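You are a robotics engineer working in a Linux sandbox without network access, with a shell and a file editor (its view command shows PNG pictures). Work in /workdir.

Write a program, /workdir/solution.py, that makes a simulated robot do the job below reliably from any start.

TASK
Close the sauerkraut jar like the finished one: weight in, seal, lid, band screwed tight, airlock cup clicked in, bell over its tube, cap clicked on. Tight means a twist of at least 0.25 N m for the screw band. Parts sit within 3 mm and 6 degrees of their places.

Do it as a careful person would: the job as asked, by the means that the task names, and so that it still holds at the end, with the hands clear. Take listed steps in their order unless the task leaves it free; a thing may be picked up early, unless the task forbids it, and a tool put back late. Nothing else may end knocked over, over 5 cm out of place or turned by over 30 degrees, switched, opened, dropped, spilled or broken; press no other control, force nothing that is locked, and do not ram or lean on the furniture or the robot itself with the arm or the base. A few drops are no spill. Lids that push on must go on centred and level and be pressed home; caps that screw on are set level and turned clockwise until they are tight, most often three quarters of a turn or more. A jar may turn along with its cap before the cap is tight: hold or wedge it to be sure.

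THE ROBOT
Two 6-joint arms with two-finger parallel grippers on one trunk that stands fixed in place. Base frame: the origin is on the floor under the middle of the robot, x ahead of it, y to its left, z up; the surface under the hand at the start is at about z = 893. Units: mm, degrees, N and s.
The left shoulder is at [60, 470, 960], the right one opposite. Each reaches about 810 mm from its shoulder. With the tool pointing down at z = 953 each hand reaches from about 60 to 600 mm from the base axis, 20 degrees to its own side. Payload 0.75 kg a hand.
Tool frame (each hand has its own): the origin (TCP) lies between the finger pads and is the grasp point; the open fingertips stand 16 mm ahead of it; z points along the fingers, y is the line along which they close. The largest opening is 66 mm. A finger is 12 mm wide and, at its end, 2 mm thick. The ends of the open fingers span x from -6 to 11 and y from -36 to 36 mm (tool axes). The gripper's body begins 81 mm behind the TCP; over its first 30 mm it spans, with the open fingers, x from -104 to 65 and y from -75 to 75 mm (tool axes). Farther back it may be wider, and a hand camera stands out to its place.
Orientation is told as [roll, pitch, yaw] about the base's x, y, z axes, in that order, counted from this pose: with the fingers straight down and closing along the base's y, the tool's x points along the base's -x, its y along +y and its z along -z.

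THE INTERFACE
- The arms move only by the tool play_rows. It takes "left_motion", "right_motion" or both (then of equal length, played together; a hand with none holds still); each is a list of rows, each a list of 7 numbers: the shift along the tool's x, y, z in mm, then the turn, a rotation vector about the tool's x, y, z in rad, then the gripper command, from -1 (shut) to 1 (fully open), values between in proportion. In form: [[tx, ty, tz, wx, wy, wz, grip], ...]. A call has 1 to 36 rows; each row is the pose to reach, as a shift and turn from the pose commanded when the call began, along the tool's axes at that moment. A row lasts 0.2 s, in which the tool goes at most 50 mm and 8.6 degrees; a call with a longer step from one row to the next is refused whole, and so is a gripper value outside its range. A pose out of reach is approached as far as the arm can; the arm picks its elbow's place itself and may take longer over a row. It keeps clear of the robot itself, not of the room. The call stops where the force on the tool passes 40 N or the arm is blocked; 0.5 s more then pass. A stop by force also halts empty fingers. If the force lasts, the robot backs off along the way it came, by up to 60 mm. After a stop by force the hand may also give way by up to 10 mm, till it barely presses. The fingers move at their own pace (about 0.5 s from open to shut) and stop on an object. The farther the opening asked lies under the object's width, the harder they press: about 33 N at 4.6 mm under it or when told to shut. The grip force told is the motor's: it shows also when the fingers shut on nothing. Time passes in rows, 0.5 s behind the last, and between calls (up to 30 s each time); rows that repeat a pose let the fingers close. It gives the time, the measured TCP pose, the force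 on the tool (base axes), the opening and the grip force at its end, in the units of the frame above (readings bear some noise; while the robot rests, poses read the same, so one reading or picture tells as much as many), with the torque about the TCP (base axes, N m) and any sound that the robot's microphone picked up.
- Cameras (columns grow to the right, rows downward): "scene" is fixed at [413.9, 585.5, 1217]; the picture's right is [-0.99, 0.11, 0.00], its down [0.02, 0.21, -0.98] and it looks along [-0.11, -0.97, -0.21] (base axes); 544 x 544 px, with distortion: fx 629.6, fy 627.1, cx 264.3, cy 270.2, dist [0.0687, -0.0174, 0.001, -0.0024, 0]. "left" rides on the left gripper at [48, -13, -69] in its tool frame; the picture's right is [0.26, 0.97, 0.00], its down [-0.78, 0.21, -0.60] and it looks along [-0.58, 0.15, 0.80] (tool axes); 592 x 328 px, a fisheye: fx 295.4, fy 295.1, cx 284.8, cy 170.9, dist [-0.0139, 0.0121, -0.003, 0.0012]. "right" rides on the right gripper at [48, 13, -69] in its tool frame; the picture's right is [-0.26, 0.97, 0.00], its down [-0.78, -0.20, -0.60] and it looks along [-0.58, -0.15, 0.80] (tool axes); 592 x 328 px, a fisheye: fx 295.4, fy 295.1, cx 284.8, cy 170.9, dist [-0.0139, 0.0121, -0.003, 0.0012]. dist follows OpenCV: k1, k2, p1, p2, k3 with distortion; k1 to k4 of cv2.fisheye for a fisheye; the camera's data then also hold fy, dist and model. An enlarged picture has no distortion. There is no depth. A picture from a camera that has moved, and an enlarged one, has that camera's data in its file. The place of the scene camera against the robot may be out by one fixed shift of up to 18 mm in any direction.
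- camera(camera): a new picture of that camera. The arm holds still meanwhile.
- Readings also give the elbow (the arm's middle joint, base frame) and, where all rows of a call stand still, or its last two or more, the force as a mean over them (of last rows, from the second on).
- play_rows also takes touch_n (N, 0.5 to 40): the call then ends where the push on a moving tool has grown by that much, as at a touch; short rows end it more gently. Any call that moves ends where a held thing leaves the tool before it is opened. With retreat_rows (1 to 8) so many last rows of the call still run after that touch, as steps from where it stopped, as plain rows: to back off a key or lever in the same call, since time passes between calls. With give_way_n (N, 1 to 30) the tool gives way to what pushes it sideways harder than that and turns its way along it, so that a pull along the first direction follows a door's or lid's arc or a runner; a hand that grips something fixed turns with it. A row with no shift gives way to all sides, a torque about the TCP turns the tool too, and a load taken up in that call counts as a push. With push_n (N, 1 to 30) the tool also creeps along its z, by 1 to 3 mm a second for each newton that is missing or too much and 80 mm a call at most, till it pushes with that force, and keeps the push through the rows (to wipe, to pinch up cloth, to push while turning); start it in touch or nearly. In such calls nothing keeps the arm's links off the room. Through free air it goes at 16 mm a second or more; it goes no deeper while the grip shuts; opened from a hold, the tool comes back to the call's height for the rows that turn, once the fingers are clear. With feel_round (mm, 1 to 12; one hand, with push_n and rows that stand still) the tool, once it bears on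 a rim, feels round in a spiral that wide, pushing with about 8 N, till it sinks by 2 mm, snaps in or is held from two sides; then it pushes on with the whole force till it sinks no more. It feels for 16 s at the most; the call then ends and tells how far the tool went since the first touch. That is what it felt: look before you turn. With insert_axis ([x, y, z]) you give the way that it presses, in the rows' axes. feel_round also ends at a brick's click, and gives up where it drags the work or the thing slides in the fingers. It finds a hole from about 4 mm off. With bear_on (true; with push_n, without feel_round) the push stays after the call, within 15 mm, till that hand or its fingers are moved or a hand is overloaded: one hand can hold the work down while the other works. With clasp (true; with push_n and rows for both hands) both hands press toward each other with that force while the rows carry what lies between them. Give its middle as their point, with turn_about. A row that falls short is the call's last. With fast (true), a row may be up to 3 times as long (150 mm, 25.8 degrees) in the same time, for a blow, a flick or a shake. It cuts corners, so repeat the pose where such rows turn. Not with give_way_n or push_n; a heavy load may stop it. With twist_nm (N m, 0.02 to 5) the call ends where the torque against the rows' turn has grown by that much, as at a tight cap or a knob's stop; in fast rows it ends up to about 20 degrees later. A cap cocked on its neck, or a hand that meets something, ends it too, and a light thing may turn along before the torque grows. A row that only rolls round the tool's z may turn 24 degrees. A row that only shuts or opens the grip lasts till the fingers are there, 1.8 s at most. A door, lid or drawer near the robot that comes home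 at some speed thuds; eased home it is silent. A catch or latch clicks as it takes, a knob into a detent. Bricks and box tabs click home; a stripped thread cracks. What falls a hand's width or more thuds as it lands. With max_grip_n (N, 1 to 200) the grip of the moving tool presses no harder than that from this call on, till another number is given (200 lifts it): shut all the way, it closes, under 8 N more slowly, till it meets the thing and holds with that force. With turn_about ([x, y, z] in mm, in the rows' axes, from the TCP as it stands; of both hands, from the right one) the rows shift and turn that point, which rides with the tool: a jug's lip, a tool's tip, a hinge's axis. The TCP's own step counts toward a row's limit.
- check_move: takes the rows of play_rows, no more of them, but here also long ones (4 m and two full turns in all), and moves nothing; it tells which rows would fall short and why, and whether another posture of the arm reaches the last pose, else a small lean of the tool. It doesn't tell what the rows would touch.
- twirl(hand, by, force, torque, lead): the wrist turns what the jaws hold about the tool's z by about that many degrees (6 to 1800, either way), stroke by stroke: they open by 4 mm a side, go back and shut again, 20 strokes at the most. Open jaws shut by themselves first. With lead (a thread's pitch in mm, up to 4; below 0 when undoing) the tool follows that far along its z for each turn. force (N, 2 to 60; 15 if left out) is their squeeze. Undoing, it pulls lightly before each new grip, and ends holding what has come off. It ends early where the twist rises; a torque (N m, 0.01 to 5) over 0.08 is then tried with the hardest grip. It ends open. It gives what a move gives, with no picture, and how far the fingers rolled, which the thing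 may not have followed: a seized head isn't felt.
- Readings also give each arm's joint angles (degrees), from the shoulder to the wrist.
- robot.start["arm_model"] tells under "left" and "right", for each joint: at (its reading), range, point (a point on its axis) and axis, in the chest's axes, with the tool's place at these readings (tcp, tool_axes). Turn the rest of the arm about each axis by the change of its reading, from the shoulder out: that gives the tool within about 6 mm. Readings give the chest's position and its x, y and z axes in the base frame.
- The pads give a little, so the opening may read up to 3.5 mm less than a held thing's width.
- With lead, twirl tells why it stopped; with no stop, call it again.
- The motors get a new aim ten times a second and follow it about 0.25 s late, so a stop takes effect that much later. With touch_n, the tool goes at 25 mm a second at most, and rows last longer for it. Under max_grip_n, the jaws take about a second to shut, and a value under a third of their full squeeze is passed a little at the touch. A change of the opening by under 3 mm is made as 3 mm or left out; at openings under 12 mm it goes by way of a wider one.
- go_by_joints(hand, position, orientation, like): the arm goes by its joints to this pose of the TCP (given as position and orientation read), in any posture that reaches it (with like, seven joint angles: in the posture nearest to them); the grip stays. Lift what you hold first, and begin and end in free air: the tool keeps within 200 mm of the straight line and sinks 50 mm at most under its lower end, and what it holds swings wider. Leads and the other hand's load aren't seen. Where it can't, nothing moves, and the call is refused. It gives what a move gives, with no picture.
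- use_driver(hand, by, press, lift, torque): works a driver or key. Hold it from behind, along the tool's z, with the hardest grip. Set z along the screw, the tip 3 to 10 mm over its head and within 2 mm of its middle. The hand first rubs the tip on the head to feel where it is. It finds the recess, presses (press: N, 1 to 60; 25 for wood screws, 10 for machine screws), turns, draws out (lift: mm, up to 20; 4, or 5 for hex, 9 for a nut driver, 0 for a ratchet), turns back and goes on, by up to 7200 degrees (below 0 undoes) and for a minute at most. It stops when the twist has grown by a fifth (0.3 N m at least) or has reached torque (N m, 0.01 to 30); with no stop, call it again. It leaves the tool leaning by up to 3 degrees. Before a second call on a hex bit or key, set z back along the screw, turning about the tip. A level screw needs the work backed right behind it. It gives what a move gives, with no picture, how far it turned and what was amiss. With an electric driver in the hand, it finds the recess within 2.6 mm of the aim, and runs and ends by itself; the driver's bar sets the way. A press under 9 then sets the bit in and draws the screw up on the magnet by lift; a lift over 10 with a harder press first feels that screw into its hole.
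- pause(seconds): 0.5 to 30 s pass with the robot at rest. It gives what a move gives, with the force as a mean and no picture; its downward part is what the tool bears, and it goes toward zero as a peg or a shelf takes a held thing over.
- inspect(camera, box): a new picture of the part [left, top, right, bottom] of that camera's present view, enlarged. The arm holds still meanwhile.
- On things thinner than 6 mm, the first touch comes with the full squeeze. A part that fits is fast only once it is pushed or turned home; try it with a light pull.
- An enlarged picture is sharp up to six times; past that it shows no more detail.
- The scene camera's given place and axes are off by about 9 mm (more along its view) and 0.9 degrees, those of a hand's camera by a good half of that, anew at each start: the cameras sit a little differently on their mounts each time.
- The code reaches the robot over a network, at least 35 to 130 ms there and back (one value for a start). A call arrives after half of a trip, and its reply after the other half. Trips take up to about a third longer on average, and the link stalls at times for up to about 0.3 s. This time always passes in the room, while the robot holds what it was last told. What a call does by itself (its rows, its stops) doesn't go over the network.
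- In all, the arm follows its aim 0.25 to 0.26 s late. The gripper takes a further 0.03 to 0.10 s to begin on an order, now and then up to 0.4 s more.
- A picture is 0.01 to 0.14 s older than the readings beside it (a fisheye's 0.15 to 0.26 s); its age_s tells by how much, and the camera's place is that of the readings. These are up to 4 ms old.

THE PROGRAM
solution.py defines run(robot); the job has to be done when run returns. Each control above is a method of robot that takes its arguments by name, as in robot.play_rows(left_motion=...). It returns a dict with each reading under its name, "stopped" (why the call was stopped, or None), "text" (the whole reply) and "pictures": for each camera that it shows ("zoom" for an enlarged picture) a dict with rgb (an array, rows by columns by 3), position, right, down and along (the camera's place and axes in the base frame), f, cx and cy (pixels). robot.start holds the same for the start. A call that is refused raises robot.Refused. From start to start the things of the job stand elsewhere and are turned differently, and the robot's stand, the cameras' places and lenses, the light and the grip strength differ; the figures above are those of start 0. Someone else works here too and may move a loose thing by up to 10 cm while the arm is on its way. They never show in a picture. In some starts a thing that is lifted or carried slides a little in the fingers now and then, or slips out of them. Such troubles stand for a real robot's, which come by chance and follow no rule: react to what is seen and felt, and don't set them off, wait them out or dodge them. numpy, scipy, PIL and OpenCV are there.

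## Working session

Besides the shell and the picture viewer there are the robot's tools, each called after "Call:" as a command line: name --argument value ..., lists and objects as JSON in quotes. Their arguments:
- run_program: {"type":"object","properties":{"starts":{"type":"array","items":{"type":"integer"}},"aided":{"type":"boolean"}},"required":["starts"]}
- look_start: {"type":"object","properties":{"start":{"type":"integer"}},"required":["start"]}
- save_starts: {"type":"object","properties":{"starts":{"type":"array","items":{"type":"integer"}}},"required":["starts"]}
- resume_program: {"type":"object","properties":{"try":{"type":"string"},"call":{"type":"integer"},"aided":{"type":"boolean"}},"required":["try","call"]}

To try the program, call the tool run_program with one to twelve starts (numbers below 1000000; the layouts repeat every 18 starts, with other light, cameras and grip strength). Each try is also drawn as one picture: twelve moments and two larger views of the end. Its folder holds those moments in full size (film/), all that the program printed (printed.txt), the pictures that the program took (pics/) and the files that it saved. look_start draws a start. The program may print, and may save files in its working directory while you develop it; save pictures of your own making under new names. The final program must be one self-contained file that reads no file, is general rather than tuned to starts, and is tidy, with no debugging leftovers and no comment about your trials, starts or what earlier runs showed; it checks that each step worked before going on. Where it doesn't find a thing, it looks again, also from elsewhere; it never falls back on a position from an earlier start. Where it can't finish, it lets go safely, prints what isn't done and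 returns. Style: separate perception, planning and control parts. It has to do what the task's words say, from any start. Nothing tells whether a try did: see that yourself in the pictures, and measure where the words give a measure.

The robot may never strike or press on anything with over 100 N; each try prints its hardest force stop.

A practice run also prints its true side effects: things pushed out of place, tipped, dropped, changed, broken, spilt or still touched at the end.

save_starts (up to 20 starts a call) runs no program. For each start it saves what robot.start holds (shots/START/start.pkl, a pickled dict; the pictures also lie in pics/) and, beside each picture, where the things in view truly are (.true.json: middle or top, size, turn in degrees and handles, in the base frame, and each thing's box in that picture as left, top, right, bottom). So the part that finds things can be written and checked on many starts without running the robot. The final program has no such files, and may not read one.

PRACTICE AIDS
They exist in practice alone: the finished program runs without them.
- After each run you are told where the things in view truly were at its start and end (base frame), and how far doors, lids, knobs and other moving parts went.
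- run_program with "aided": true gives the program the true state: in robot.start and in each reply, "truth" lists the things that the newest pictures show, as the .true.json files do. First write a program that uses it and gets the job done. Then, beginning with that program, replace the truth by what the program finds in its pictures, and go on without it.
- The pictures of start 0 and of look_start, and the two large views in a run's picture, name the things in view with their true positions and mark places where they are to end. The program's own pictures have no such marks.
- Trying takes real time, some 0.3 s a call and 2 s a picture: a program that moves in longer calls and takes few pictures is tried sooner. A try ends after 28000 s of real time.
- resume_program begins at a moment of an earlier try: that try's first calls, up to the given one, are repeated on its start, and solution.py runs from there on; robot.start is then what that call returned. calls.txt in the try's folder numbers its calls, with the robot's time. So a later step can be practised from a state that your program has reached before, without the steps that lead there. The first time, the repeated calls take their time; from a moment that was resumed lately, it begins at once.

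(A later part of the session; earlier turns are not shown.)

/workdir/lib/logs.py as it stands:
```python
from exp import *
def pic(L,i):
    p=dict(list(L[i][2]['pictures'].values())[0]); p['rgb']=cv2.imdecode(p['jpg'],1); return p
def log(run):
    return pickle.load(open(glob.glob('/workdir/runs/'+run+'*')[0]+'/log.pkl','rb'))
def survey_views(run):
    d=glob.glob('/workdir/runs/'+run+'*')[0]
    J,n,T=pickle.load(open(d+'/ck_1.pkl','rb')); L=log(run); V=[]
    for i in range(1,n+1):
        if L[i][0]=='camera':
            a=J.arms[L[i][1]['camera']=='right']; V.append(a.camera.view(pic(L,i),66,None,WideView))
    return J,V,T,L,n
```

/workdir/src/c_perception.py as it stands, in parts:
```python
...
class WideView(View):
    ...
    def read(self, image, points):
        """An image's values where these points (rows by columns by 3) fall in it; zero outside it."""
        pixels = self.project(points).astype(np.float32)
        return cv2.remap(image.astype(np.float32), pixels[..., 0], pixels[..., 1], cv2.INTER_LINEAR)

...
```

```bash
cd /workdir; cat > carry.py <<'EOF'
import sys,re,glob; sys.path.insert(0,'/workdir/lib')
from logs import *
for d in sys.argv[1:]:
    out=open(glob.glob('/workdir/runs/'+d)[0]+'/out.txt').read(); L=log(d)
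    necks=[int(m) for m in re.findall(r'\[(\d+)\] neck',out)]
    if len(necks)<2: continue
    print(d,necks)
    for i in range(necks[0]-1,min(necks[1]+1,len(L))):
        n,kw,r=L[i]
        if n!='play_rows': continue
        h='left' if 'left_motion' in kw else 'right'; rows=kw[h+'_motion']
        T={NAMES.get(t['name']):t for t in r.get('truth',[]) or []}
        j=T.get('jar'); b=T.get('band')
        print('  ',i,h[0],len(rows),np.round(rows[-1][:3],1).tolist(),rows[-1][6],r[h+'_position'],r[h+'_contact_force'],r[h+'_grip_width'],j and (j['centre'],j['foot_top_z'][0]-893,j['tilt']),b and b['foot_top_z'][0]-893)
EOF
python3 carry.py 044_start30 044_start32 044_start33 044_start34 040_start25
```

```text
044_start30 [259, 275, 308]
   258 r 4 [-3.0, -1.7, 0.4] 1.0 [425.4, 22.2, 996.9] [-2.8, -5.9, -0.8] 66.0 ([447.0, 13.0, 955.0], 0.0, 0) 119.0
   259 r 2 [0.0, 0.0, 0.0] -1.0 [425.3, 22.3, 996.9] [-1.9, -5.6, 0.1] 54.1 ([447.0, 12.0, 955.0], 0.0, 0) 119.0
   260 r 6 [-16.1, -1.3, 0.4] -1.0 [425.7, 23.3, 997.4] [0.0, 0.1, -7.2] 54.1 ([447.0, 13.0, 956.0], 0.0, 0) 119.0
   261 r 4 [-6.6, -1.0, -0.6] -1.0 [425.7, 22.5, 999.8] [0.3, 2.1, -8.6] 54.1 ([447.0, 12.0, 958.0], 2.0, 1) 122.0
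   262 r 4 [-4.1, -0.2, -0.3] -1.0 [425.3, 22.9, 1003.9] [2.6, 5.3, -10.4] 54.1 ([447.0, 13.0, 962.0], 6.0, 0) 126.0
   263 r 4 [1.1, 0.6, 0.1] -1.0 [425.1, 22.4, 1010.2] [0.4, 1.7, -6.1] 54.1 ([448.0, 13.0, 969.0], 12.0, 2) 131.0
   264 r 12 [-6.1, 89.0, -36.6] -1.0 [354.6, 89.1, 1008.8] [-2.3, -9.4, -5.0] 54.1 ([378.0, 83.0, 968.0], 12.0, 1) 132.0
   265 r 7 [12.9, 0.2, 0.9] -1.0 [355.6, 89.7, 997.2] [-0.4, -1.7, -4.6] 54.1 ([379.0, 84.0, 957.0], 1.0, 1) 120.0
   266 r 4 [-2.4, 0.3, -0.2] -1.0 [355.9, 89.7, 996.0] [-0.7, -3.2, -6.1] 54.1 ([379.0, 83.0, 956.0], 0.0, 0) 119.0
   267 r 4 [-0.4, -0.1, 0.2] -1.0 [356.1, 89.6, 996.2] [-1.1, -5.3, -4.1] 54.1 ([379.0, 83.0, 956.0], 0.0, 0) 120.0
   268 r 2 [0.0, 0.0, 0.0] 1.0 [356.6, 89.9, 998.4] [-0.4, 0.7, -4.4] 66.0 ([379.0, 84.0, 955.0], 0.0, 0) 119.0
   269 r 4 [0.7, 0.3, -1.6] 1.0 [355.7, 90.4, 1003.5] [0.8, 3.0, -2.1] 66.0 ([379.0, 84.0, 955.0], 0.0, 0) 119.0
   270 r 4 [2.3, -0.1, -0.6] 1.0 [355.2, 91.0, 1002.3] [1.8, 6.5, -2.9] 66.0 ([379.0, 84.0, 955.0], 0.0, 0) 119.0
   271 r 4 [0.2, 0.2, 0.0] 1.0 [354.8, 91.3, 1000.7] [3.6, 9.7, -4.4] 66.0 ([379.0, 84.0, 955.0], 0.0, 0) 119.0
   272 r 4 [-0.1, -0.1, -0.1] 1.0 [354.7, 91.2, 1000.8] [1.3, 2.0, -3.7] 66.0 ([379.0, 84.0, 955.0], 0.0, 0) 119.0
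   273 r 4 [0.1, 0.1, 0.1] 1.0 [354.8, 91.1, 1000.4] [-0.2, -1.9, -2.8] 66.0 ([379.0, 84.0, 955.0], 0.0, 0) 119.0
   274 r 4 [0.2, -0.5, -0.1] 1.0 [355.1, 89.9, 998.8] [-0.2, -1.7, -2.0] 66.0 ([379.0, 84.0, 955.0], 0.0, 0) 119.0
   275 r 2 [0.0, 0.0, 0.0] -1.0 [355.3, 89.8, 999.1] [-0.7, -1.2, 1.4] 54.1 ([379.0, 84.0, 956.0], 0.0, 0) 119.0
044_start32 [262, 283]
   261 r 4 [-3.5, -1.6, -1.1] 1.0 [422.1, 60.9, 993.8] [1.5, 2.9, 0.9] 66.1 ([417.0, 82.0, 955.0], 0.0, 0) 119.0
   262 r 2 [0.0, 0.0, 0.0] -1.0 [421.8, 61.2, 993.9] [0.5, 1.8, 0.3] 53.9 ([417.0, 82.0, 955.0], 0.0, 0) 119.0
   263 r 6 [-16.5, 1.0, 0.5] -1.0 [422.3, 61.8, 994.3] [1.2, 3.4, -6.1] 53.9 ([418.0, 82.0, 956.0], 0.0, 1) 119.0
   264 r 4 [-6.5, -0.5, -0.4] -1.0 [422.0, 61.4, 994.7] [1.7, 4.4, -7.7] 53.9 ([417.0, 81.0, 956.0], 0.0, 1) 120.0
   265 r 4 [-3.7, -0.1, -0.5] -1.0 [422.0, 60.9, 998.9] [3.0, 6.9, -9.2] 53.9 ([417.0, 81.0, 960.0], 4.0, 1) 124.0
   266 r 4 [0.9, -0.2, 0.2] -1.0 [421.5, 61.0, 1005.3] [3.3, 6.1, -6.8] 53.9 ([418.0, 82.0, 967.0], 10.0, 2) 130.0
   267 r 4 [-1.3, 0.1, 0.4] -1.0 [421.9, 59.3, 1005.1] [1.1, -0.7, -7.1] 53.9 ([418.0, 80.0, 967.0], 10.0, 2) 130.0
   268 r 4 [0.7, 0.7, 0.1] -1.0 [421.8, 60.2, 1004.6] [1.6, 4.7, -6.2] 53.9 ([418.0, 81.0, 966.0], 10.0, 1) 130.0
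   269 r 5 [-3.0, 16.3, -9.1] -1.0 [406.1, 73.5, 999.6] [-1.1, -0.6, -10.4] 53.9 ([400.0, 93.0, 961.0], 4.0, 2) 123.0
   270 r 5 [17.1, -1.8, 0.8] -1.0 [406.3, 71.8, 996.4] [1.7, 3.7, -3.7] 53.9 ([401.0, 92.0, 958.0], 2.0, 1) 121.0
   271 r 4 [-2.3, 1.1, 0.3] -1.0 [406.2, 72.6, 995.0] [0.8, 5.2, -6.6] 53.9 ([400.0, 93.0, 956.0], 0.0, 1) 119.0
   272 r 4 [-0.3, 0.8, -0.3] -1.0 [406.3, 73.0, 995.2] [0.7, 4.9, -7.2] 53.9 ([400.0, 93.0, 956.0], 0.0, 2) 119.0
   273 r 4 [3.4, -0.7, -0.1] -1.0 [407.2, 71.7, 994.4] [1.0, 4.8, -6.5] 53.9 ([402.0, 92.0, 956.0], 0.0, 0) 119.0
   274 r 4 [-2.1, 0.3, -0.2] -1.0 [407.3, 72.1, 994.5] [-0.1, 3.3, -4.2] 53.9 ([402.0, 92.0, 956.0], 0.0, 1) 119.0
   275 r 4 [-0.1, 0.3, 0.3] -1.0 [407.4, 72.6, 994.9] [-0.3, 0.3, -6.1] 53.9 ([402.0, 92.0, 956.0], 0.0, 1) 119.0
   276 r 2 [0.0, 0.0, 0.0] 1.0 [407.4, 72.7, 995.4] [-0.2, -2.1, -3.7] 66.1 ([402.0, 92.0, 955.0], 0.0, 0) 119.0
   277 r 4 [-2.6, -1.5, -2.9] 1.0 [406.9, 70.0, 1008.0] [2.6, 4.9, -1.5] 66.1 ([402.0, 92.0, 955.0], 0.0, 0) 119.0
   278 r 4 [10.7, -0.3, 0.3] 1.0 [405.1, 72.0, 999.9] [0.6, 2.9, 0.4] 66.1 ([402.0, 92.0, 955.0], 0.0, 0) 119.0
   279 r 4 [-1.4, 0.2, 0.4] 1.0 [405.2, 71.9, 995.7] [0.1, -0.4, -1.9] 66.1 ([402.0, 92.0, 955.0], 0.0, 0) 119.0
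   280 r 4 [1.0, -0.7, -0.5] 1.0 [405.6, 71.7, 995.0] [-0.5, -3.1, -2.0] 66.1 ([402.0, 92.0, 955.0], 0.0, 0) 119.0
   281 r 4 [-0.4, -0.3, -0.0] 1.0 [405.1, 72.5, 996.7] [0.4, 1.8, -2.8] 66.1 ([402.0, 92.0, 955.0], 0.0, 0) 119.0
   282 r 4 [0.5, 0.2, 0.0] 1.0 [405.9, 70.5, 994.5] [-0.8, -2.4, -2.3] 66.1 ([402.0, 92.0, 955.0], 0.0, 0) 119.0
   283 r 2 [0.0, 0.0, 0.0] -1.0 [405.5, 70.8, 994.6] [-0.4, -2.9, -0.3] 53.9 ([402.0, 91.0, 956.0], 0.0, 0) 119.0
044_start33 [257, 271, 288, 322, 331]
   256 l 4 [-0.1, -0.0, -0.2] 1.0 [489.3, -124.3, 974.5] [1.0, -1.9, -2.9] 65.9 ([501.0, -129.0, 955.0], 0.0, 0) 119.0
   257 l 2 [0.0, 0.0, 0.0] -1.0 [489.5, -124.1, 974.5] [1.5, -1.7, -0.1] 62.3 ([499.0, -130.0, 955.0], 0.0, 0) 119.0
   258 l 2 [0.0, 0.0, 0.0] 1.0 [489.4, -124.1, 974.7] [2.0, -1.2, -2.7] 66.0 ([499.0, -130.0, 955.0], 0.0, 0) 119.0
   259 l 10 [-1.1, 2.2, -43.0] 1.0 [472.5, -89.7, 984.1] [8.1, -8.2, -3.2] 66.0 ([492.0, -118.0, 955.0], 0.0, 0) 119.0
   260 l 2 [0.0, 0.0, 0.0] 1.0 [472.7, -89.5, 984.3] [7.1, -8.8, -4.5] 66.0 ([492.0, -118.0, 955.0], 0.0, 0) 119.0
   261 l 29 [-43.7, 61.9, -574.7] 1.0 [217.6, 411.1, 1161.2] [0.8, -1.6, 2.0] 66.0 ([492.0, -118.0, 955.0], 0.0, 0) 119.0
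   262 r 19 [-320.1, 188.1, 23.4] 1.0 [469.2, -115.8, 1144.2] [-9.5, -5.3, -6.9] 66.0 ([492.0, -118.0, 955.0], 0.0, 0) 119.0
   265 r 19 [-163.4, -256.5, -211.9] 1.0 [229.3, -396.9, 1167.7] [0.3, 1.4, 5.0] 66.0 ([492.0, -118.0, 955.0], 0.0, 0) 119.0
   266 l 27 [-372.7, -409.5, 139.5] 1.0 [473.2, -76.0, 997.1] [-2.1, 2.9, 0.9] 66.0 ([492.0, -118.0, 955.0], 0.0, 0) 119.0
   268 l 8 [1.0, -9.2, 38.4] 1.0 [483.7, -111.3, 983.9] [-6.2, 5.1, 0.5] 66.0 ([492.0, -118.0, 955.0], 0.0, 0) 119.0
   269 l 4 [1.9, -1.1, -1.3] 1.0 [484.9, -110.5, 984.5] [1.2, 0.5, 1.0] 66.0 ([492.0, -118.0, 955.0], 0.0, 0) 119.0
   270 l 4 [-0.3, -0.3, 0.3] 1.0 [485.7, -110.7, 984.6] [-1.3, 2.1, 0.2] 66.0 ([492.0, -118.0, 955.0], 0.0, 0) 119.0
   271 l 2 [0.0, 0.0, 0.0] -1.0 [485.8, -110.7, 985.1] [2.7, -2.0, 1.1] 52.2 ([492.0, -118.0, 956.0], 0.0, 0) 119.0
044_start34 [266, 286]
   265 l 4 [0.1, -0.1, 0.1] 1.0 [434.6, 6.9, 990.6] [-0.6, 0.2, -1.4] 66.0 ([447.0, 4.0, 955.0], 0.0, 0) 119.0
   266 l 2 [0.0, 0.0, 0.0] -1.0 [434.5, 6.9, 990.7] [-0.5, -1.5, -0.4] 53.8 ([447.0, 4.0, 955.0], 0.0, 0) 119.0
   267 l 6 [-16.1, -0.2, -0.1] -1.0 [434.3, 7.2, 991.2] [4.1, -2.6, -6.9] 53.8 ([446.0, 5.0, 956.0], 0.0, 1) 119.0
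   268 l 4 [-5.6, -0.4, -0.5] -1.0 [433.4, 7.4, 994.6] [2.7, -2.6, -7.0] 53.8 ([446.0, 5.0, 959.0], 3.0, 1) 123.0
   269 l 4 [0.4, -0.1, -0.6] -1.0 [433.2, 8.6, 1001.4] [2.1, -1.8, -4.2] 53.8 ([446.0, 5.0, 967.0], 10.0, 1) 129.0
   270 l 4 [-0.5, 0.7, 0.6] -1.0 [433.6, 8.5, 1000.9] [-3.8, 3.7, -6.7] 53.8 ([446.0, 5.0, 966.0], 9.0, 1) 129.0
   271 l 4 [-1.8, 0.8, 0.6] -1.0 [434.7, 7.9, 1002.6] [-3.7, 2.5, -6.8] 53.8 ([447.0, 5.0, 968.0], 11.0, 1) 131.0
   272 l 12 [4.1, -72.2, 67.8] -1.0 [370.3, -66.6, 1002.7] [-5.5, 5.6, -4.1] 53.8 ([382.0, -71.0, 969.0], 13.0, 0) 133.0
   273 l 7 [13.8, -0.4, 0.3] -1.0 [371.7, -67.5, 990.0] [-2.4, 3.1, -4.4] 53.8 ([383.0, -73.0, 956.0], 0.0, 0) 119.0
   274 l 4 [-3.7, 0.1, -0.0] -1.0 [370.5, -68.0, 991.1] [-5.3, 4.1, -4.9] 53.8 ([382.0, -73.0, 957.0], 1.0, 0) 120.0
   275 l 4 [0.3, -0.3, -0.3] -1.0 [370.2, -68.0, 991.5] [-6.2, 5.8, -4.5] 53.8 ([382.0, -73.0, 957.0], 2.0, 1) 121.0
   276 l 4 [0.2, -0.0, 0.2] -1.0 [370.0, -68.0, 991.0] [-0.9, 0.6, -5.7] 53.8 ([382.0, -73.0, 957.0], 1.0, 0) 121.0
   277 l 4 [-0.2, 0.0, -0.2] -1.0 [370.5, -67.3, 990.5] [0.1, 1.0, -6.2] 53.8 ([382.0, -73.0, 956.0], 1.0, 1) 120.0
   278 l 4 [2.1, -0.4, -0.6] -1.0 [370.1, -67.4, 990.1] [0.5, -1.6, -6.2] 53.8 ([382.0, -73.0, 956.0], 0.0, 0) 120.0
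   279 l 2 [0.0, 0.0, 0.0] 1.0 [370.1, -67.5, 990.4] [1.0, -0.6, -3.8] 65.8 ([382.0, -73.0, 955.0], 0.0, 0) 119.0
   280 l 4 [-2.2, 0.2, -0.5] 1.0 [371.7, -67.5, 997.6] [4.8, -5.0, -2.0] 65.8 ([382.0, -73.0, 955.0], 0.0, 0) 119.0
   281 l 4 [4.2, 0.1, -0.3] 1.0 [371.3, -67.3, 993.7] [3.1, -1.5, -1.9] 65.8 ([382.0, -73.0, 955.0], 0.0, 0) 119.0
   282 l 4 [-0.3, 0.1, 0.7] 1.0 [371.1, -67.5, 991.4] [-0.2, 0.2, -3.8] 65.8 ([382.0, -73.0, 955.0], 0.0, 0) 119.0
   283 l 4 [0.6, -0.5, -0.3] 1.0 [371.1, -67.4, 991.8] [2.2, -3.6, -4.2] 65.8 ([382.0, -73.0, 955.0], 0.0, 0) 119.0
   284 l 4 [0.1, 0.3, -0.2] 1.0 [371.1, -67.2, 992.1] [5.2, -5.8, -3.9] 65.8 ([382.0, -73.0, 955.0], 0.0, 0) 119.0
   285 l 4 [0.5, -0.2, 0.1] 1.0 [371.1, -67.1, 992.3] [3.3, -3.1, -2.7] 65.8 ([382.0, -73.0, 955.0], 0.0, 0) 119.0
   286 l 2 [0.0, 0.0, 0.0] -1.0 [370.8, -67.2, 992.4] [2.7, -4.0, -0.2] 53.8 ([383.0, -73.0, 955.0], 0.0, 0) 119.0
040_start25 [253, 272]
   252 r 4 [-0.2, -0.2, 0.0] 1.0 [489.0, 82.8, 998.5] [-3.1, -5.7, 1.6] 65.9 ([473.0, 110.0, 955.0], 0.0, 0) 119.0
   253 r 2 [0.0, 0.0, 0.0] -1.0 [488.6, 83.3, 998.5] [-3.2, -5.5, 3.6] 52.2 ([473.0, 110.0, 956.0], 0.0, 0) 119.0
   254 r 6 [-15.1, 0.1, 0.3] -1.0 [489.3, 84.1, 998.6] [4.2, 7.7, -4.7] 52.2 ([473.0, 110.0, 956.0], 0.0, 1) 119.0
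   255 r 4 [-7.5, -0.3, -0.5] -1.0 [489.1, 84.0, 998.6] [4.3, 5.6, -7.8] 52.2 ([473.0, 110.0, 956.0], 0.0, 1) 119.0
   256 r 4 [0.1, -0.2, -0.2] -1.0 [489.2, 83.6, 998.6] [3.6, 6.2, -7.8] 52.2 ([473.0, 110.0, 956.0], 0.0, 1) 119.0
   257 r 4 [-0.0, 0.2, -0.1] -1.0 [487.7, 84.4, 999.0] [3.8, 6.2, -7.6] 52.2 ([472.0, 110.0, 956.0], 0.0, 1) 119.0
   258 r 4 [-5.9, -0.5, -1.0] -1.0 [488.3, 83.5, 1000.9] [3.6, 5.4, -8.1] 52.2 ([473.0, 110.0, 958.0], 3.0, 0) 122.0
   259 r 4 [0.0, 0.0, -0.1] -1.0 [488.2, 83.4, 1000.5] [3.5, 6.2, -6.4] 52.2 ([473.0, 110.0, 958.0], 2.0, 0) 122.0
   260 r 6 [0.8, 29.5, -12.4] -1.0 [461.2, 101.8, 999.4] [7.6, 10.2, -8.4] 52.2 ([444.0, 127.0, 956.0], 0.0, 1) 119.0
   261 r 4 [13.9, -2.1, 0.5] -1.0 [460.8, 99.3, 999.3] [-1.3, -1.6, -1.9] 52.2 ([444.0, 125.0, 956.0], 0.0, 0) 119.0
   262 r 4 [-5.3, 1.2, 0.2] -1.0 [461.6, 100.0, 999.3] [1.0, 1.0, -5.2] 52.2 ([445.0, 126.0, 956.0], 0.0, 1) 119.0
   263 r 4 [1.0, -0.2, -0.3] -1.0 [461.7, 100.1, 999.4] [0.9, 1.1, -4.7] 52.2 ([445.0, 126.0, 956.0], 0.0, 1) 119.0
   264 r 4 [0.0, 0.1, 0.1] -1.0 [461.9, 99.9, 999.4] [0.8, 0.3, -4.4] 52.2 ([445.0, 126.0, 956.0], 0.0, 1) 119.0
   265 r 4 [0.2, 0.2, 0.0] -1.0 [461.7, 99.9, 999.4] [4.1, 5.9, -5.4] 52.2 ([445.0, 126.0, 956.0], 0.0, 1) 119.0
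   266 r 4 [0.0, 0.0, -0.2] -1.0 [461.9, 100.1, 999.6] [4.4, 5.8, -5.6] 52.2 ([445.0, 126.0, 956.0], 0.0, 1) 119.0
   267 r 2 [0.0, 0.0, 0.0] 1.0 [462.0, 100.1, 1001.7] [4.3, 6.1, -2.1] 65.9 ([444.0, 125.0, 955.0], 0.0, 0) 119.0
   268 r 4 [2.9, 0.5, -2.8] 1.0 [459.7, 99.0, 1003.8] [3.6, 6.0, -0.5] 65.9 ([444.0, 125.0, 955.0], 0.0, 0) 119.0
   269 r 4 [-2.0, -0.2, 0.6] 1.0 [460.2, 98.3, 999.1] [0.9, 1.0, -4.0] 65.9 ([444.0, 125.0, 955.0], 0.0, 0) 119.0
   270 r 4 [0.0, 0.3, -0.1] 1.0 [459.5, 99.4, 999.4] [1.7, 2.5, -3.6] 65.9 ([444.0, 125.0, 955.0], 0.0, 0) 119.0
   271 r 4 [0.3, -0.1, 0.1] 1.0 [459.4, 99.5, 998.9] [4.6, 7.2, -2.7] 65.9 ([444.0, 125.0, 955.0], 0.0, 0) 119.0
   272 r 2 [0.0, 0.0, 0.0] -1.0 [459.8, 99.1, 999.2] [4.8, 6.1, 0.1] 52.2 ([444.0, 126.0, 956.0], 0.0, 0) 119.0
```

```bash
cd /workdir; cat > rel.py <<'EOF'
import sys,re,glob; sys.path.insert(0,'/workdir/lib')
from logs import *
name=sys.argv[1]
for d in sorted(sum([glob.glob('/workdir/runs/'+p+'*') for p in sys.argv[2:]],[])):
    try: out=open(d+'/out.txt').read(); L=log(d.split('/')[-1])
    except Exception as e: continue
    for m in re.finditer(r'\[(\d+)\] lowered %s (.*)'%name,out):
        i=int(m.group(1)); g=re.findall(r'grasp %s (.*)'%name,out[:m.start()])
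        if i+5>=len(L): continue
        s=''
        for k in range(i+1,i+5):
            n,kw,r=L[k]
            if n!='play_rows': break
            h='left' if 'left_motion' in kw else 'right'; rows=kw[h+'_motion']
            s+=' %.1f>%.1f(%.0f)'%((rows[-1][6]+1)*33,r[h+'_grip_width'],r[h+'_finger_force'])
        print(d[14:],g[-1:],m.group(2),s)
EOF
python3 rel.py weight 038 040 044
```

```text
038_start10 ['4.5 left 18.0'] 94.0 [-1.26  0.18 -0.42] 0.61  21.4>19.9(0) 21.4>21.3(0) 66.0>65.8(0)
038_start3 ['3.0 left 12.0'] 93.5 [-1.08 -0.73 -0.27] 0.1  21.4>21.0(0) 21.4>21.4(0) 66.0>65.9(0)
038_start8 ['4.5 left 18.0'] 101.5 [-0.4  -0.13 -0.3 ] 0.29  21.3>21.3(0) 21.3>21.3(0) 66.0>66.0(0)
038_start9 ['4.5 left 18.0'] 101.0 [-0.92  0.04 -0.51] 0.05  21.2>21.3(0) 21.2>21.3(0) 66.0>65.7(0)
040_start20 ['6.3 left 18.0'] 92.5 [-0.33  0.51  0.02] 2.14  21.2>20.9(0) 21.2>21.1(0) 66.0>65.8(0)
040_start22 ['4.74 left 12.0'] 93.5 [-0.26  0.1  -0.3 ] 0.16  21.3>18.0(0) 21.3>18.0(0) 15.0>14.0(5) 15.0>14.0(5)
040_start24 ['5.7 right 18.0'] 97.0 [ 0.29 -0.82 -0.12] 0.2  21.3>21.4(0) 21.3>21.4(0) 66.0>66.0(0)
040_start25 ['9.0 left 36.0'] 105.0 [-1.07  0.61  2.76] 0.14  21.4>21.4(0) 21.4>21.4(0) 66.0>65.9(0)
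040_start29 ['4.5 left 18.0'] 101.0 [ 0.8  -0.29  3.1 ] 0.54  21.1>21.3(0) 21.1>21.3(0) 66.0>65.9(0)
040_start35 ['11.43 right 36.0'] 104.0 [ 0.37 -0.17 -1.79] 0.26  21.3>21.1(0) 21.3>21.1(0) 66.0>65.9(0)
044_start30 ['8.7 left 30.0'] 102.0 [-0.85 -0.15 -0.55] 0.2  21.3>21.2(0) 21.3>21.2(0) 66.0>66.0(0)
044_start31 ['13.61 left 30.0'] 99.5 [-0.86 -0.7  -0.13] 0.07  21.1>21.3(0) 21.1>21.3(0) 66.0>65.5(0)
044_start32 ['5.25 left 12.0'] 92.5 [ 0.01 -0.72 -0.33] 0.52  21.3>21.2(0) 21.3>21.2(0) 66.0>66.1(0)
044_start33 ['16.49 right 30.0'] 102.5 [-0.4   0.1   1.86] 0.22  21.2>21.2(0) 21.2>21.2(0) 66.0>66.0(0)
044_start34 ['10.2 left 36.0'] 103.0 [-0.54 -0.26  0.13] 0.21  21.3>21.3(0) 21.3>21.3(0) 66.0>66.0(0)
044_start40 ['4.69 left 12.0'] 93.5 [-0.92 -0.16 -1.21] 0.4  21.3>18.0(0) 21.3>18.0(0) 15.0>14.3(3) 15.0>14.3(3)
044_start43 ['9.24 left 30.0'] 102.5 [-0.34 -0.77  3.44] 0.45  21.1>21.1(0) 21.1>21.1(0) 66.0>65.9(0)
044_start78 ['5.7 right 18.0'] 100.5 [-0.98  0.38  0.53] 0.21  21.3>21.4(0) 21.3>21.4(0) 66.0>66.0(0)
```

```bash
cd /workdir; cat src/c_perception.py | sed -n 330,698p
```

```text
def apart(a, b):
    """Whether two placings of a body differ by more than a picture's noise."""
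    return np.linalg.norm(a.base - b.base) > 1.5 or angle_between(a.axis, b.axis) > 3


def seated(name, fit, jar):
    """Whether a part, as seen, lies in its place on the jar, or will once it is pressed or screwed down."""
    offset, (aside, askew) = fit.base - jar.point(RESTS[name]), SEAT_PLAY[name]
    return fit.good(0.55) and fit.tilt() < askew and np.hypot(*offset[:2]) < aside and -9 < offset[2] < 1 + askew / 2


def presence(view, body, others):
    """How much of a body's silhouette has the body's colours; it tends to one where little of it is in sight."""
    pixels = np.mgrid[:view.size[0]:4, :view.size[1]:4].T.reshape(-1, 2)
    rays, eye = view.rays(pixels), view.pose.p
    colours = body.colours_seen(eye, rays)
    colours[nearest(others, eye, rays) < body.depth(eye[None], rays, clear=True)] = ""
    likeness = [view.likeness(colour)[tuple(pixels[colours == colour].T[::-1])] for colour in set(colours) - {"", "white", "glass"}]
    return float((np.concatenate([[], *likeness]).sum() + 30) / (sum(map(len, likeness)) + 30))


def plan_view(views, images, cells, height, blank):
    """The mean of these images over the views, on a level plane; it tends to blank where few views show a cell."""
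    points, total, count = np.dstack([cells, np.full(cells.shape[:2], height)]), 0.5 * blank, 0.5
    for view, image in zip(views, images):
        total, count = total + view.read(image * view.shown, points), count + view.read(view.shown, points)
    return (total / count).astype(np.float32)


def contrast(image, inner, outer):
    """For each pixel, the image's mean under one mask less its mean under another."""
    return cv2.filter2D(image, -1, (inner / inner.sum() - outer / outer.sum()).astype(np.float32))


def find_table_edges(views, cells, table):
    """The lines round the table's top, which is the palest and brightest area; none if too little of it shows."""
    values = [view.smooth.max(-1) for view in views]
    pale = [view.likeness("table") * (value > 0.72 * np.percentile(value[view.shown], 80)) for view, value in zip(views, values)]
    top = ndimage.binary_opening(plan_view(views, pale, cells, table, 0.0) > 0.72, iterations=2)
    return ConvexHull(cells[top]).equations if top.sum() > 2000 else np.zeros((0, 3))


def likely_places(views, name, cells, table):
    """Where a thing may stand on the table, going by patches of its colour; the likeliest place first."""
    colour, height, radius = PATCHES[name]
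    share = plan_view(views, [view.likeness(colour) for view in views], cells, table + height, 0.0)
    bare = plan_view(views, [view.likeness("table") for view in views], cells, table + height, 0.5)
    gap = np.hypot(*np.mgrid[-16:17, -16:17]) * (cells[1, 0, 0] - cells[0, 0, 0])
    round_it = (gap > 1.2 * radius + 8) & (gap < 1.2 * radius + 22)
    score = contrast(share, gap < radius, round_it) * cv2.filter2D(bare, -1, round_it / round_it.sum())
    peaks = (score == ndimage.maximum_filter(score, 11)) & (score > 0.1)
    return [np.r_[place, table + height] for place in cells[peaks][np.argsort(-score[peaks])]]


def find_waffle_iron(views, cells, table):
    """The waffle iron as blocks, or None. It is as pale as the table, so it is found by its dark handle."""
    cells = ndimage.zoom(cells, (2, 2, 1), order=1)
    values = [view.smooth.max(-1) for view in views]
    values = [np.minimum(value / np.percentile(value[view.shown], 80), 0.7) for view, value in zip(views, values)]
    light = plan_view(views, values, cells, table + HANDLE_HEIGHT, 0.5)
    best, grid = (0.1, None), (cells[1, 0, 0] - cells[0, 0, 0]) * np.mgrid[-28:29, -28:29].transpose(1, 2, 0)
    for heading in range(0, 360, 2):
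        gap = np.linalg.norm((grid @ spin(UP, heading)[:2, :2])[:, :, None] - HANDLE_LINE, axis=-1).min(-1)
        score = contrast(light, (gap > 10) & (gap < 16), gap < 5)
        at = np.unravel_index(np.argmax(score), score.shape)
        if score[at] > best[0]:
            best = (score[at], Pose((*cells[at], table), spin(UP, heading)))
    trace("iron", best[0], best[1] and best[1].p, best[1] and heading_of(best[1].R[:, 0]))
    return best[1] and Blocks(best[1], WAFFLE_IRON)


def map_table(views, cells, heights, table, known):
    """Which cells over the table are filled by things other than the known ones.

    A cell is free where the bare table is seen through it, and whatever fills a cell stands on the table."""
    iron = find_waffle_iron(views, cells, table)
    points = np.stack(np.broadcast_arrays(cells[..., :1], cells[..., 1:], table + heights), -1)
    bare, coloured = np.zeros((2, *points.shape[:3]), np.float32)
    for view in views:
        shown = view.shown & ~view.covered([*known, iron] if iron else known, 2)
        votes = shown * (view.likeness("table") - view.likeness("coloured"))
        votes = view.read(votes, points.reshape(len(points), -1, 3)).reshape(bare.shape)
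        bare, coloured = bare + (votes > 0.5), coloured + (votes < -0.5)
    tally = np.cumsum(np.where((coloured >= 2) & (bare <= 0.2 * coloured), 1, -1), axis=2)
    tall = ndimage.grey_opening(np.where(tally.max(2) > 0, np.argmax(tally, axis=2) + 1, 0), size=5)
    filled = np.arange(len(heights)) < ndimage.grey_dilation(tall, size=3)[..., None]
    return filled | (iron.contains(points) if iron else False)


def fit_mount(shots, mount):
    """Where a hand's camera sits, from (view, opening) pairs of its fingertips; also the share of edges found."""
    counts = (14, 1, 5, 14)
    runs = np.diff(FINGER_OUTLINE, axis=0)
    line = np.concatenate([corner + run * ((np.arange(n) + 0.5) / n)[:, None]
                           for corner, run, n in zip(FINGER_OUTLINE, runs, counts)])
    tangents = np.concatenate(both_fingers(np.repeat(runs, counts, axis=0), 0))
    sides = np.repeat([1, -1], len(line))[:, None]

    def outline(view, opening, pose):
        view.pose = pose
        points = np.concatenate(both_fingers(line, opening))
        pixels = view.project(points)
        along = unit(view.project(points + 0.01 * tangents) - pixels)
        return points, pixels, np.c_[-along[:, 1], along[:, 0]] * sides

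    def darker_inside(view, pixels, normals, distance):
        inner, outer = (np.log(view.sample(view.smooth, pixels + k * normals).max(-1) + 20) for k in (-distance, distance))
        return np.clip(outer - inner, -0.6, 0.6) * view.inside(pixels, distance)

    shifts = np.mgrid[-18:18.1:1.5, -18:18.1:1.5, -15:16:3].reshape(3, -1).T
    score = 0
    for view, opening in shots:
        points, _, normals = outline(view, opening, mount)
        score = score + darker_inside(view, view.project(points - shifts[:, None]), normals, 8).mean(1)
    pose, prior = mount.shifted(shifts[np.argmax(score)]), np.diag(np.r_[6, 6, 6, np.radians([0.4, 0.4, 0.4])] ** -2)
    for reach in (14, 10, 6, 4, 3, 3):
        rows = []
        for view, opening in shots:
            points, pixels, normals = outline(view, opening, pose)
            offsets, trust, lines = edge_peaks(view, pixels, normals, reach)
            offsets, trust = likeliest(offsets, trust * np.clip(darker_inside(view, lines, normals[:, None], 3) / 0.4, 0, 1))
            rates = offset_rates(view, points, normals)
            rows.append((-np.c_[rates, np.cross(points - pose.p, rates)], offsets, trust))
        rates, offsets, trust = (np.concatenate(part) for part in zip(*rows))
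        change, _ = robust_step(rates, offsets, trust, reach, prior, np.r_[mount.p - pose.p, turn_of(mount.R @ pose.R.T)])
        pose = Pose(pose.p + change[:3], turn(change[3:]) @ pose.R)
    return pose, float(np.mean((trust > 0.4) & (np.abs(offsets) < 1.5)))


class Camera:
    """A hand's camera: its lens, its place on the tool, and the errors of the arm that carries it."""

    def __init__(self, start, hand, kinematics):
        self.lens, self.kinematics = start["pictures"][hand], kinematics
        self.size = np.array(np.shape(self.lens["rgb"])[1::-1])
        self.nominal = read_pose(start, hand).inverse() @ camera_pose(self.lens)
        self.fitted = self.nominal
        self.errors = np.zeros(9)
        self.casts, self.mount_support = [], 0.0

    @property
    def offsets(self):
        """What each joint's reading lacks (degrees)."""
        return self.errors[:6]

    @property
    def mount(self):
        return self.fitted.turned(turn(np.radians(self.errors[6:])), FINGERTIPS)

    def white(self):
        return np.median(self.casts, axis=0) if self.casts else 1.0

    def pixels(self, tool, points):
        """Where points fall in the fisheye picture."""
        lens = self.lens
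        return fisheye_pixels((tool @ self.mount).local(points), lens["f"], (lens["cx"], lens["cy"]), lens["dist"])

    def box(self, tool, points):
        """A square of the picture, clear of its far sides, that holds as much of these points as it can."""
        pixels = self.pixels(tool, points)
        low = np.array([self.size[0] / 2 - 0.72 * self.size[1], 0])
        first, last = (np.clip(p, low, self.size - low) for p in (pixels.min(0) - 4, pixels.max(0) + 4))
        side = int(np.clip(np.max(last - first), 64, self.size[1]))
        corner = np.clip((first + last - side) / 2, low, self.size - low - side).astype(int)
        return [*corner.tolist(), *(corner + side).tolist()]

    def share_in_sight(self, tool, points, hiders):
        """The share of these points that are well inside the picture with nothing in front of them."""
        off_centre, eye = np.abs(self.pixels(tool, points) - self.size / 2), (tool @ self.mount).p
        clear = nearest(hiders, eye, unit(points - eye), clear=True) > np.linalg.norm(points - eye, axis=1)
        return float(np.mean(clear & np.all(off_centre < np.array([0.65, 0.46]) * self.size[1], axis=1)))

    def view(self, picture, opening, load, kind=View):
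        view = kind(picture, None, self.white())
        view.angles = self.kinematics.solve(camera_pose(picture) @ self.nominal.inverse())[0]
        view.camera, view.opening, view.load = self, opening, load
        return self.locate(view)

    def locate(self, view):
        """Give a view the pose that follows from the present calibration."""
        view.tool = self.kinematics.pose(view.angles + self.offsets)
        view.pose, view.fingers = view.tool @ self.mount, Blocks(view.tool, both_fingers(FINGER_BLOCK, view.opening))
        return view


class Calibration:
    """Estimates the arms' errors, the table's height and the places of upright things from all sightings of them."""
    ERROR_SD = np.array([1.0, 0.8, 0.8, 2.0, 2.0, 2.0, 0.3, 0.3, 0.3])

    def __init__(self, cameras, table):
        self.cameras, self.first_table, self.table = cameras, table, table
        self.marks, self.heights, self.sightings = [], [], []

    def new_mark(self, point, height, height_sd):
        """A fixed point of a thing, at about this height over the table."""
        self.marks.append(np.array(point, float))
        self.heights.append((height, height_sd))
        return len(self.marks) - 1

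    def add(self, mark, view, fit, upright=True):
        R, distance = view.pose.R, np.linalg.norm(fit.pivot() - view.pose.p)
        cov = R.T @ (2 * fit.cov[:3, :3]) @ R + (0.5 ** 2 + (0.003 * distance) ** 2) * np.eye(3)
        point = view.pose.local(fit.pivot())
        cov += 0.008 ** 2 * np.outer(point, point)
        tilt = 2 * np.trace(fit.cov[3:, 3:]) + np.radians(0.4) ** 2 if upright else 1e6
        self.sightings.append((view.camera, view.angles, mark, point, R.T @ fit.axis, cov, tilt))

    def solve(self, rounds=1):
        first = 9 * len(self.cameras) + 1
        for _ in range(rounds):
            size = first + 3 * len(self.marks)
            prior = np.r_[np.tile(self.ERROR_SD, len(self.cameras)), 4.0, np.full(size - first, 100.0)] ** -2.0
            matrix, pull = np.diag(prior), np.zeros(size)
            pull[:first] = prior[:first] * np.r_[-np.ravel([c.errors for c in self.cameras]), self.first_table - self.table]
            for k, (mark, (height, sd)) in enumerate(zip(self.marks, self.heights)):
                at, rate = [first - 1, first + 3 * k + 2], np.array([-1.0, 1.0])
                matrix[np.ix_(at, at)] += np.outer(rate, rate) / sd ** 2
                pull[at] -= rate * (mark[2] - self.table - height) / sd ** 2
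            for camera, angles, mark, point, axis, cov, tilt in self.sightings:
                points, axes, tool = camera.kinematics.chain(angles + camera.offsets)
                pose = tool @ camera.mount
                point, axis = pose.apply(point), pose.R @ axis
                spins, pivots = np.radians(np.r_[axes, tool.R.T]), np.r_[points, [tool.apply(FINGERTIPS)] * 3]
                rates = np.c_[np.r_[np.cross(spins, point - pivots).T, np.cross(spins, axis).T[:2]], -np.eye(5, 3)]
                miss, weight = np.r_[point - self.marks[mark], axis[:2]], np.eye(5) / tilt
                weight[:3, :3] = np.linalg.inv(pose.R @ cov @ pose.R.T)
                weight /= 1 + miss @ weight @ miss / 12
                at = np.r_[9 * self.cameras.index(camera) + np.arange(9), first + 3 * mark + np.arange(3)]
                matrix[np.ix_(at, at)] += rates.T @ weight @ rates
                pull[at] -= rates.T @ weight @ miss
            change = np.linalg.solve(matrix, pull)
            for k, camera in enumerate(self.cameras):
                camera.errors += change[9 * k:9 * k + 9]
            self.table += change[first - 1]
            for mark, shift in zip(self.marks, change[first:].reshape(-1, 3)):
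                mark += shift


class Scene:
    """Where the things are, kept up to date from the hands' pictures."""

    def __init__(self, cameras, table):
        self.calibration = Calibration(cameras, table)
        self.shapes, self.bodies, self.marks, self.fitted = dict(SHAPES), {}, {}, {}
        self.edges = np.zeros((0, 3))

    @property
    def table(self):
        return self.calibration.table

    def forget(self, name):
        self.marks.pop(name, None)
        return self.bodies.pop(name, None)

    def jar_shapes(self, without=None):
        """The jar with the parts that are on it. Those that lie loose inside are no guide to its place."""
        return SHAPES["jar"] + [SHAPES[part][0].raised(foot) for part, foot in self.fitted.items()
                                if part not in ("weight", "bell", without)]

    def add_to_jar(self, name, height):
        """From now on a part counts as a piece of the jar, with its foot at this height."""
        self.forget(name)
        self.fitted[name] = height
        self.reshape_jar()

    def take_from_jar(self, name):
        if self.fitted.pop(name, None):
            self.reshape_jar()

    def reshape_jar(self):
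        self.shapes["jar"] = self.jar_shapes()
        self.bodies["jar"] = Body(self.shapes["jar"], self.forget("jar").base)

    def perched(self, body):
        """Whether a loose part lies high over the table, that is, on the jar."""
        return body.base[2] > self.table + 60

    def leeway(self, camera):
        """How far (mm) off a thing may appear to a camera, going by how well its arm is known so far."""
        return max(10.0, 40.0 - 4 * sum(sighting[0] is camera for sighting in self.calibration.sightings))

    def hiders(self, view, name, near):
        """What may hide a thing at a place from a view."""
        eye, things = view.pose.p, [view.fingers] + ([view.load.carried(view.tool).opaque()] if view.load else [])
        for other, body in self.bodies.items():
            aside = np.linalg.norm(np.cross(body.middle() - eye, unit(near.middle() - eye)))
            if other != name and aside < body.radius + near.radius + (body.height + near.height) / 2 + 10:
                things.append(Body(self.jar_shapes(name), body.base) if other == "jar" else body)
        return things

    def in_sight(self, view, name, body):
        """Whether a wide view shows a body near its middle, with nothing known in front of it."""
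        pixel, ray = view.project(body.pivot()), body.pivot() - view.pose.p
        return bool(view.inside(pixel, 18) and abs(pixel[0] - view.size[0] / 2) < 0.62 * view.size[1]
                    and nearest(self.hiders(view, name, body), view.pose.p, unit(ray)[None])[0] > np.linalg.norm(ray) < 520)

    def overhang(self, point):
        """How far (mm) beyond the table's edge a point lies."""
        return np.max(self.edges @ np.r_[point[:2], 1], initial=0.0)

    def candidates(self, views, name, cells):
        """The likely places of a thing that are not taken by another; those beyond the table's edge come last."""
        return sorted((place for place in likely_places(views, name, cells, self.table)
                       if all(np.linalg.norm((place - body.middle())[:2]) > body.radius + 8 for body in self.bodies.values())),
                      key=self.overhang)

    def measure(self, view, name, guess, spread):
        """Fit a thing that is within spread (mm) of a guess."""
        others, scales = self.hiders(view, name, guess), (1,) if name == "cup" else (0.88, 0.94, 1, 1.06, 1.13)
        starts = [guess] + ([acquire(view, guess, others, spread, scales)[1]] if spread > 3 else [])
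        doubt = Doubt((spread, spread, 1.5), (1, 1, 8)) if guess.lies() else Doubt(spread, 1.5 if name == "jar" else 4)
        fit = max((best_fit(view, guess, doubt, others, start, thorough=name == "cup") for start in starts),
                  key=lambda entry: entry.score)
        show(view, fit, others, name)
        return fit

    def find_on_jar(self, view, name, jar):
        """Fit a part that should lie in its place on the jar, but may have come to rest higher or askew."""
        seat = jar.point(self.fitted.get(name, RESTS[name]))
        fit = self.measure(view, name, Body(SUNK_BELL if name == "bell" else SHAPES[name], seat), 3)
        if not fit.good(0.6):
            raised = Body(SHAPES[name], seat + 5 * UP)
            guesses = [raised] + [raised.turned(spin(level(heading), tilt)) for tilt in (14, 28) for heading in range(0, 360, 45)]
            others = self.hiders(view, name, raised)
            fit = max(fit, find_among(view, guesses, Doubt(12, 12), others, 25), key=lambda entry: entry.score)
            show(view, fit, others, "askew " + name)
        sight = unit(fit.base - view.pose.p)
        fit.base += sight * np.clip((seat - fit.base)[:2] @ sight[:2] / (sight[:2] @ sight[:2] + 0.1), -3, 3)
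        return fit

    def identify(self, view, name, place):
        """Fit a thing that may rest on the table near a place, standing or, if it is the cup, lying."""
        shapes, leeway = self.shapes[name], self.leeway(view.camera)
        guesses = [Body(shapes, (*place[:2], self.table)).upper_part()]
        if name == "cup":
            lying = [Body(shapes, place - 38 * level(heading), level(heading)) for heading in range(0, 360, 10)]
            found = [acquire(view, guess, self.hiders(view, name, guess), 25, (1,)) for guess in lying]
            best = int(np.argmax([match for match, _ in found]))
            guesses = [found[k % 36][1] for k in (best, best + 18)]
            guesses = [Body(shapes, guess.base + (place[2] - guess.base[2]) * UP, guess.axis) for guess in guesses]
        return max((self.measure(view, name, guess, leeway + 8) for guess in guesses), key=lambda fit: fit.score)

    def on_table(self, view, fit):
        """Whether a fit is good and has its thing resting on the table."""
        lowest = fit.middle()[2] - fit.radius if fit.lies() else fit.base[2]
        return (fit.good(0.5 if fit.lies() else 0.6) and abs(lowest - self.table) < self.leeway(view.camera)
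                and self.overhang(fit.middle()) < 12)

    def record(self, name, view, fit):
        """Take in a sighting. A thing on the table serves as a landmark; once it has been moved, as a new one."""
        if self.perched(fit):
            self.bodies[name] = Body(self.shapes[name], fit.base, fit.axis)
            return
        body = Body(self.shapes[name], fit.base, fit.axis).placed(fit.pivot(), fit.axis * (1, 1, 0) if fit.lies() else UP)
        if name not in self.marks or np.linalg.norm(self.bodies[name].pivot() - fit.pivot()) > 1.2 * self.leeway(view.camera) - 6:
            height = body.radius if body.lies() else (body.pivot() - body.base)[2]
            self.marks[name] = self.calibration.new_mark(fit.pivot(), height, 1.0 if name == "jar" else 0.3)
        self.bodies[name] = body
        self.calibration.add(self.marks[name], view, fit, not body.lies())
        self.calibration.solve(2)
        for other, mark in self.marks.items():
            self.bodies[other] = self.bodies[other].placed(self.calibration.marks[mark], self.bodies[other].axis)

    def local(self, body, view, fit):
        """A body as it lies for the arm in the posture of this view, which counts most nearby."""
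        before = view.pose
        pivot = (view.camera.locate(view).pose @ before.inverse()).apply(fit.pivot())
        gain = np.linalg.inv(1.05 * np.eye(3) + 2 * fit.cov[:3, :3])
        return body.placed(body.pivot() + gain @ (pivot - body.pivot()), body.axis)
```

```bash
cd /workdir; ls runs | wc -l; ls runs | tr '\n' ' '; echo; grep -H "slipped\|left the tool\|thud\|been moved\|not where" runs/*/out.txt | grep -v caught | cut -c1-170; cat slides.py
```

```text
71
002_start1 003_start3 004_start2 004_start3 005_start3 006_start0 007_start0 007_start14 007_start4 008_start4 009_start2 009_start6 010_start23 011_start23 012_start3 013_start3 014_start3 015_start3 016_start3 017_start3 018_start3 019_start3 020_start3 021_start3 022_start0 022_start15 022_start17 022_start2 022_start6 022_start7 023_start1 024_start1 025_start1 026_start1 027_start1 028_start1 029_start1 030_start1 031_start0 031_start10 031_start3 031_start5 031_start8 031_start9 032_start10 033_start10 034_start10 035_start10 036_start10 037_start10 038_start10 038_start3 038_start8 038_start9 040_start20 040_start22 040_start24 040_start25 040_start29 040_start35 041_start19 042_start20 043_start20 044_start30 044_start31 044_start32 044_start33 044_start34 044_start40 044_start43 044_start78 
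runs/023_start1/out.txt:[139] PRINT seal on: the jar is not where it was
runs/023_start1/out.txt:[139] TROUBLE seal on the jar is not where it was
runs/029_start1/out.txt:[326] PRINT cup in: the cup is not where it was
runs/029_start1/out.txt:[326] TROUBLE cup in the cup is not where it was
runs/029_start1/out.txt:[339] PRINT cup in: the cup is not where it was
runs/029_start1/out.txt:[339] TROUBLE cup in the cup is not where it was
runs/029_start1/out.txt:[352] PRINT cup in: the cup is not where it was
runs/029_start1/out.txt:[352] TROUBLE cup in the cup is not where it was
runs/029_start1/out.txt:[367] PRINT cup in: the cup is not where it was
runs/029_start1/out.txt:[367] TROUBLE cup in the cup is not where it was
runs/029_start1/out.txt:[385] PRINT cup in: the cup is not where it was
runs/029_start1/out.txt:[385] TROUBLE cup in the cup is not where it was
runs/029_start1/out.txt:[402] PRINT cup in: the cup is not where it was
runs/029_start1/out.txt:[402] TROUBLE cup in the cup is not where it was
runs/030_start1/out.txt:[323] PRINT cup in: the jar is not where it was
runs/030_start1/out.txt:[323] TROUBLE cup in the jar is not where it was
runs/031_start10/out.txt:[261] PRINT band screwed tight: the jar is not where it was
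runs/031_start10/out.txt:[276] PRINT band screwed tight: the jar is not where it was
runs/031_start10/out.txt:[291] PRINT band screwed tight: the jar is not where it was
runs/031_start10/out.txt:[303] PRINT band screwed tight: the jar is not where it was
runs/031_start3/out.txt:[108] PRINT weight in: the jar is not where it was
runs/031_start3/out.txt:[429] PRINT cup in: the jar is not where it was
runs/031_start3/out.txt:[647] PRINT cup in: the jar is not where it was
runs/031_start3/out.txt:[700] EVENT play_rows ['heard: thud'] None
runs/031_start5/out.txt:[130] PRINT seal on: the seal is not where it was
runs/031_start9/out.txt:[189] PRINT lid on: the lid is not where it was
runs/031_start9/out.txt:[402] PRINT cup in: the jar is not where it was
runs/031_start9/out.txt:[452] PRINT cup in: the jar is not where it was
runs/031_start9/out.txt:[502] PRINT cup in: the jar is not where it was
runs/031_start9/out.txt:[552] PRINT cup in: the jar is not where it was
runs/031_start9/out.txt:[602] PRINT cup in: the jar is not where it was
runs/031_start9/out.txt:[652] PRINT cup in: the jar is not where it was
runs/031_start9/out.txt:[702] PRINT cup in: the jar is not where it was
runs/038_start8/out.txt:[141] EVENT play_rows [] stopped in row 7 (left hand): the held thing left the tool; the commanded pose is now the measured one
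runs/038_start8/out.txt:[143] PRINT seal on: the seal slipped out of the fingers
runs/038_start8/out.txt:[457] PRINT bell over the tube: the jar has been moved
runs/038_start8/out.txt:[465] PRINT cap clicked on: the cap is not where it was
runs/038_start9/out.txt:[396] PRINT cap clicked on: the cap is not where it was
runs/040_start22/out.txt:[173] PRINT lid on: the lid is not where it was
runs/040_start25/out.txt:[313] PRINT cup clicked in: the cup has been moved
runs/040_start25/out.txt:[332] PRINT cup clicked in: the cup has been moved
runs/044_start34/out.txt:[360] EVENT play_rows [] stopped in row 3 (right hand): the held thing left the tool; the commanded pose is now the measured one
runs/044_start34/out.txt:[361] EVENT play_rows [] stopped in row 4 (right hand): the held thing left the tool; the commanded pose is now the measured one
runs/044_start43/out.txt:[284] EVENT play_rows ['heard: thud'] None
runs/044_start43/out.txt:[304] PRINT band screwed tight: the jar is not where it was
runs/044_start78/out.txt:[253] PRINT band screwed tight: the band has been moved
"""in-hand motion of parts from the truth"""
import sys; sys.path.insert(0,'/workdir/lib')
from logs import *
for run in sys.argv[1:]:
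  for d in sorted(glob.glob('/workdir/runs/'+run+'*')):
    try: L=pickle.load(open(d+'/log.pkl','rb'))
    except OSError: continue
    print('==',d.split('/')[-1]); last={}; held={}
    for i,(n,kw,r) in enumerate(L):
        if n!='play_rows': continue
        for h in ('left','right'):
            if h+'_motion' not in kw: continue
            if kw[h+'_motion'][-1][6]>-1 or r[h+'_grip_width']<3: last.pop(h,None); continue
            P=read_pose(r,h)
            c=[(np.linalg.norm(P.local(t['centre'])-(3,0,12)),NAMES[t['name']],P.local(t['centre']),t) for t in r.get('truth',[]) if NAMES.get(t['name']) in SEATS]
            if not c: continue
            dist,name,loc,t=min(c,key=lambda e:e[0])
            if dist>45: continue
            if h in last and last[h][0]==name:
                held[name]=held.get(name,0)+r['time_s']-last[h][2]
                if np.linalg.norm(loc-last[h][1])>2.6: print(i,'t',r['time_s'],'dt',round(r['time_s']-last[h][2],1),name,np.round(loc-last[h][1],1),'down in tool',np.round(-P.R[2],2),'z',t['foot_top_z'][0]-893,'tilt',t['tilt'])
            last[h]=(name,loc,r['time_s'])
    print({k:round(v) for k,v in held.items()})
```

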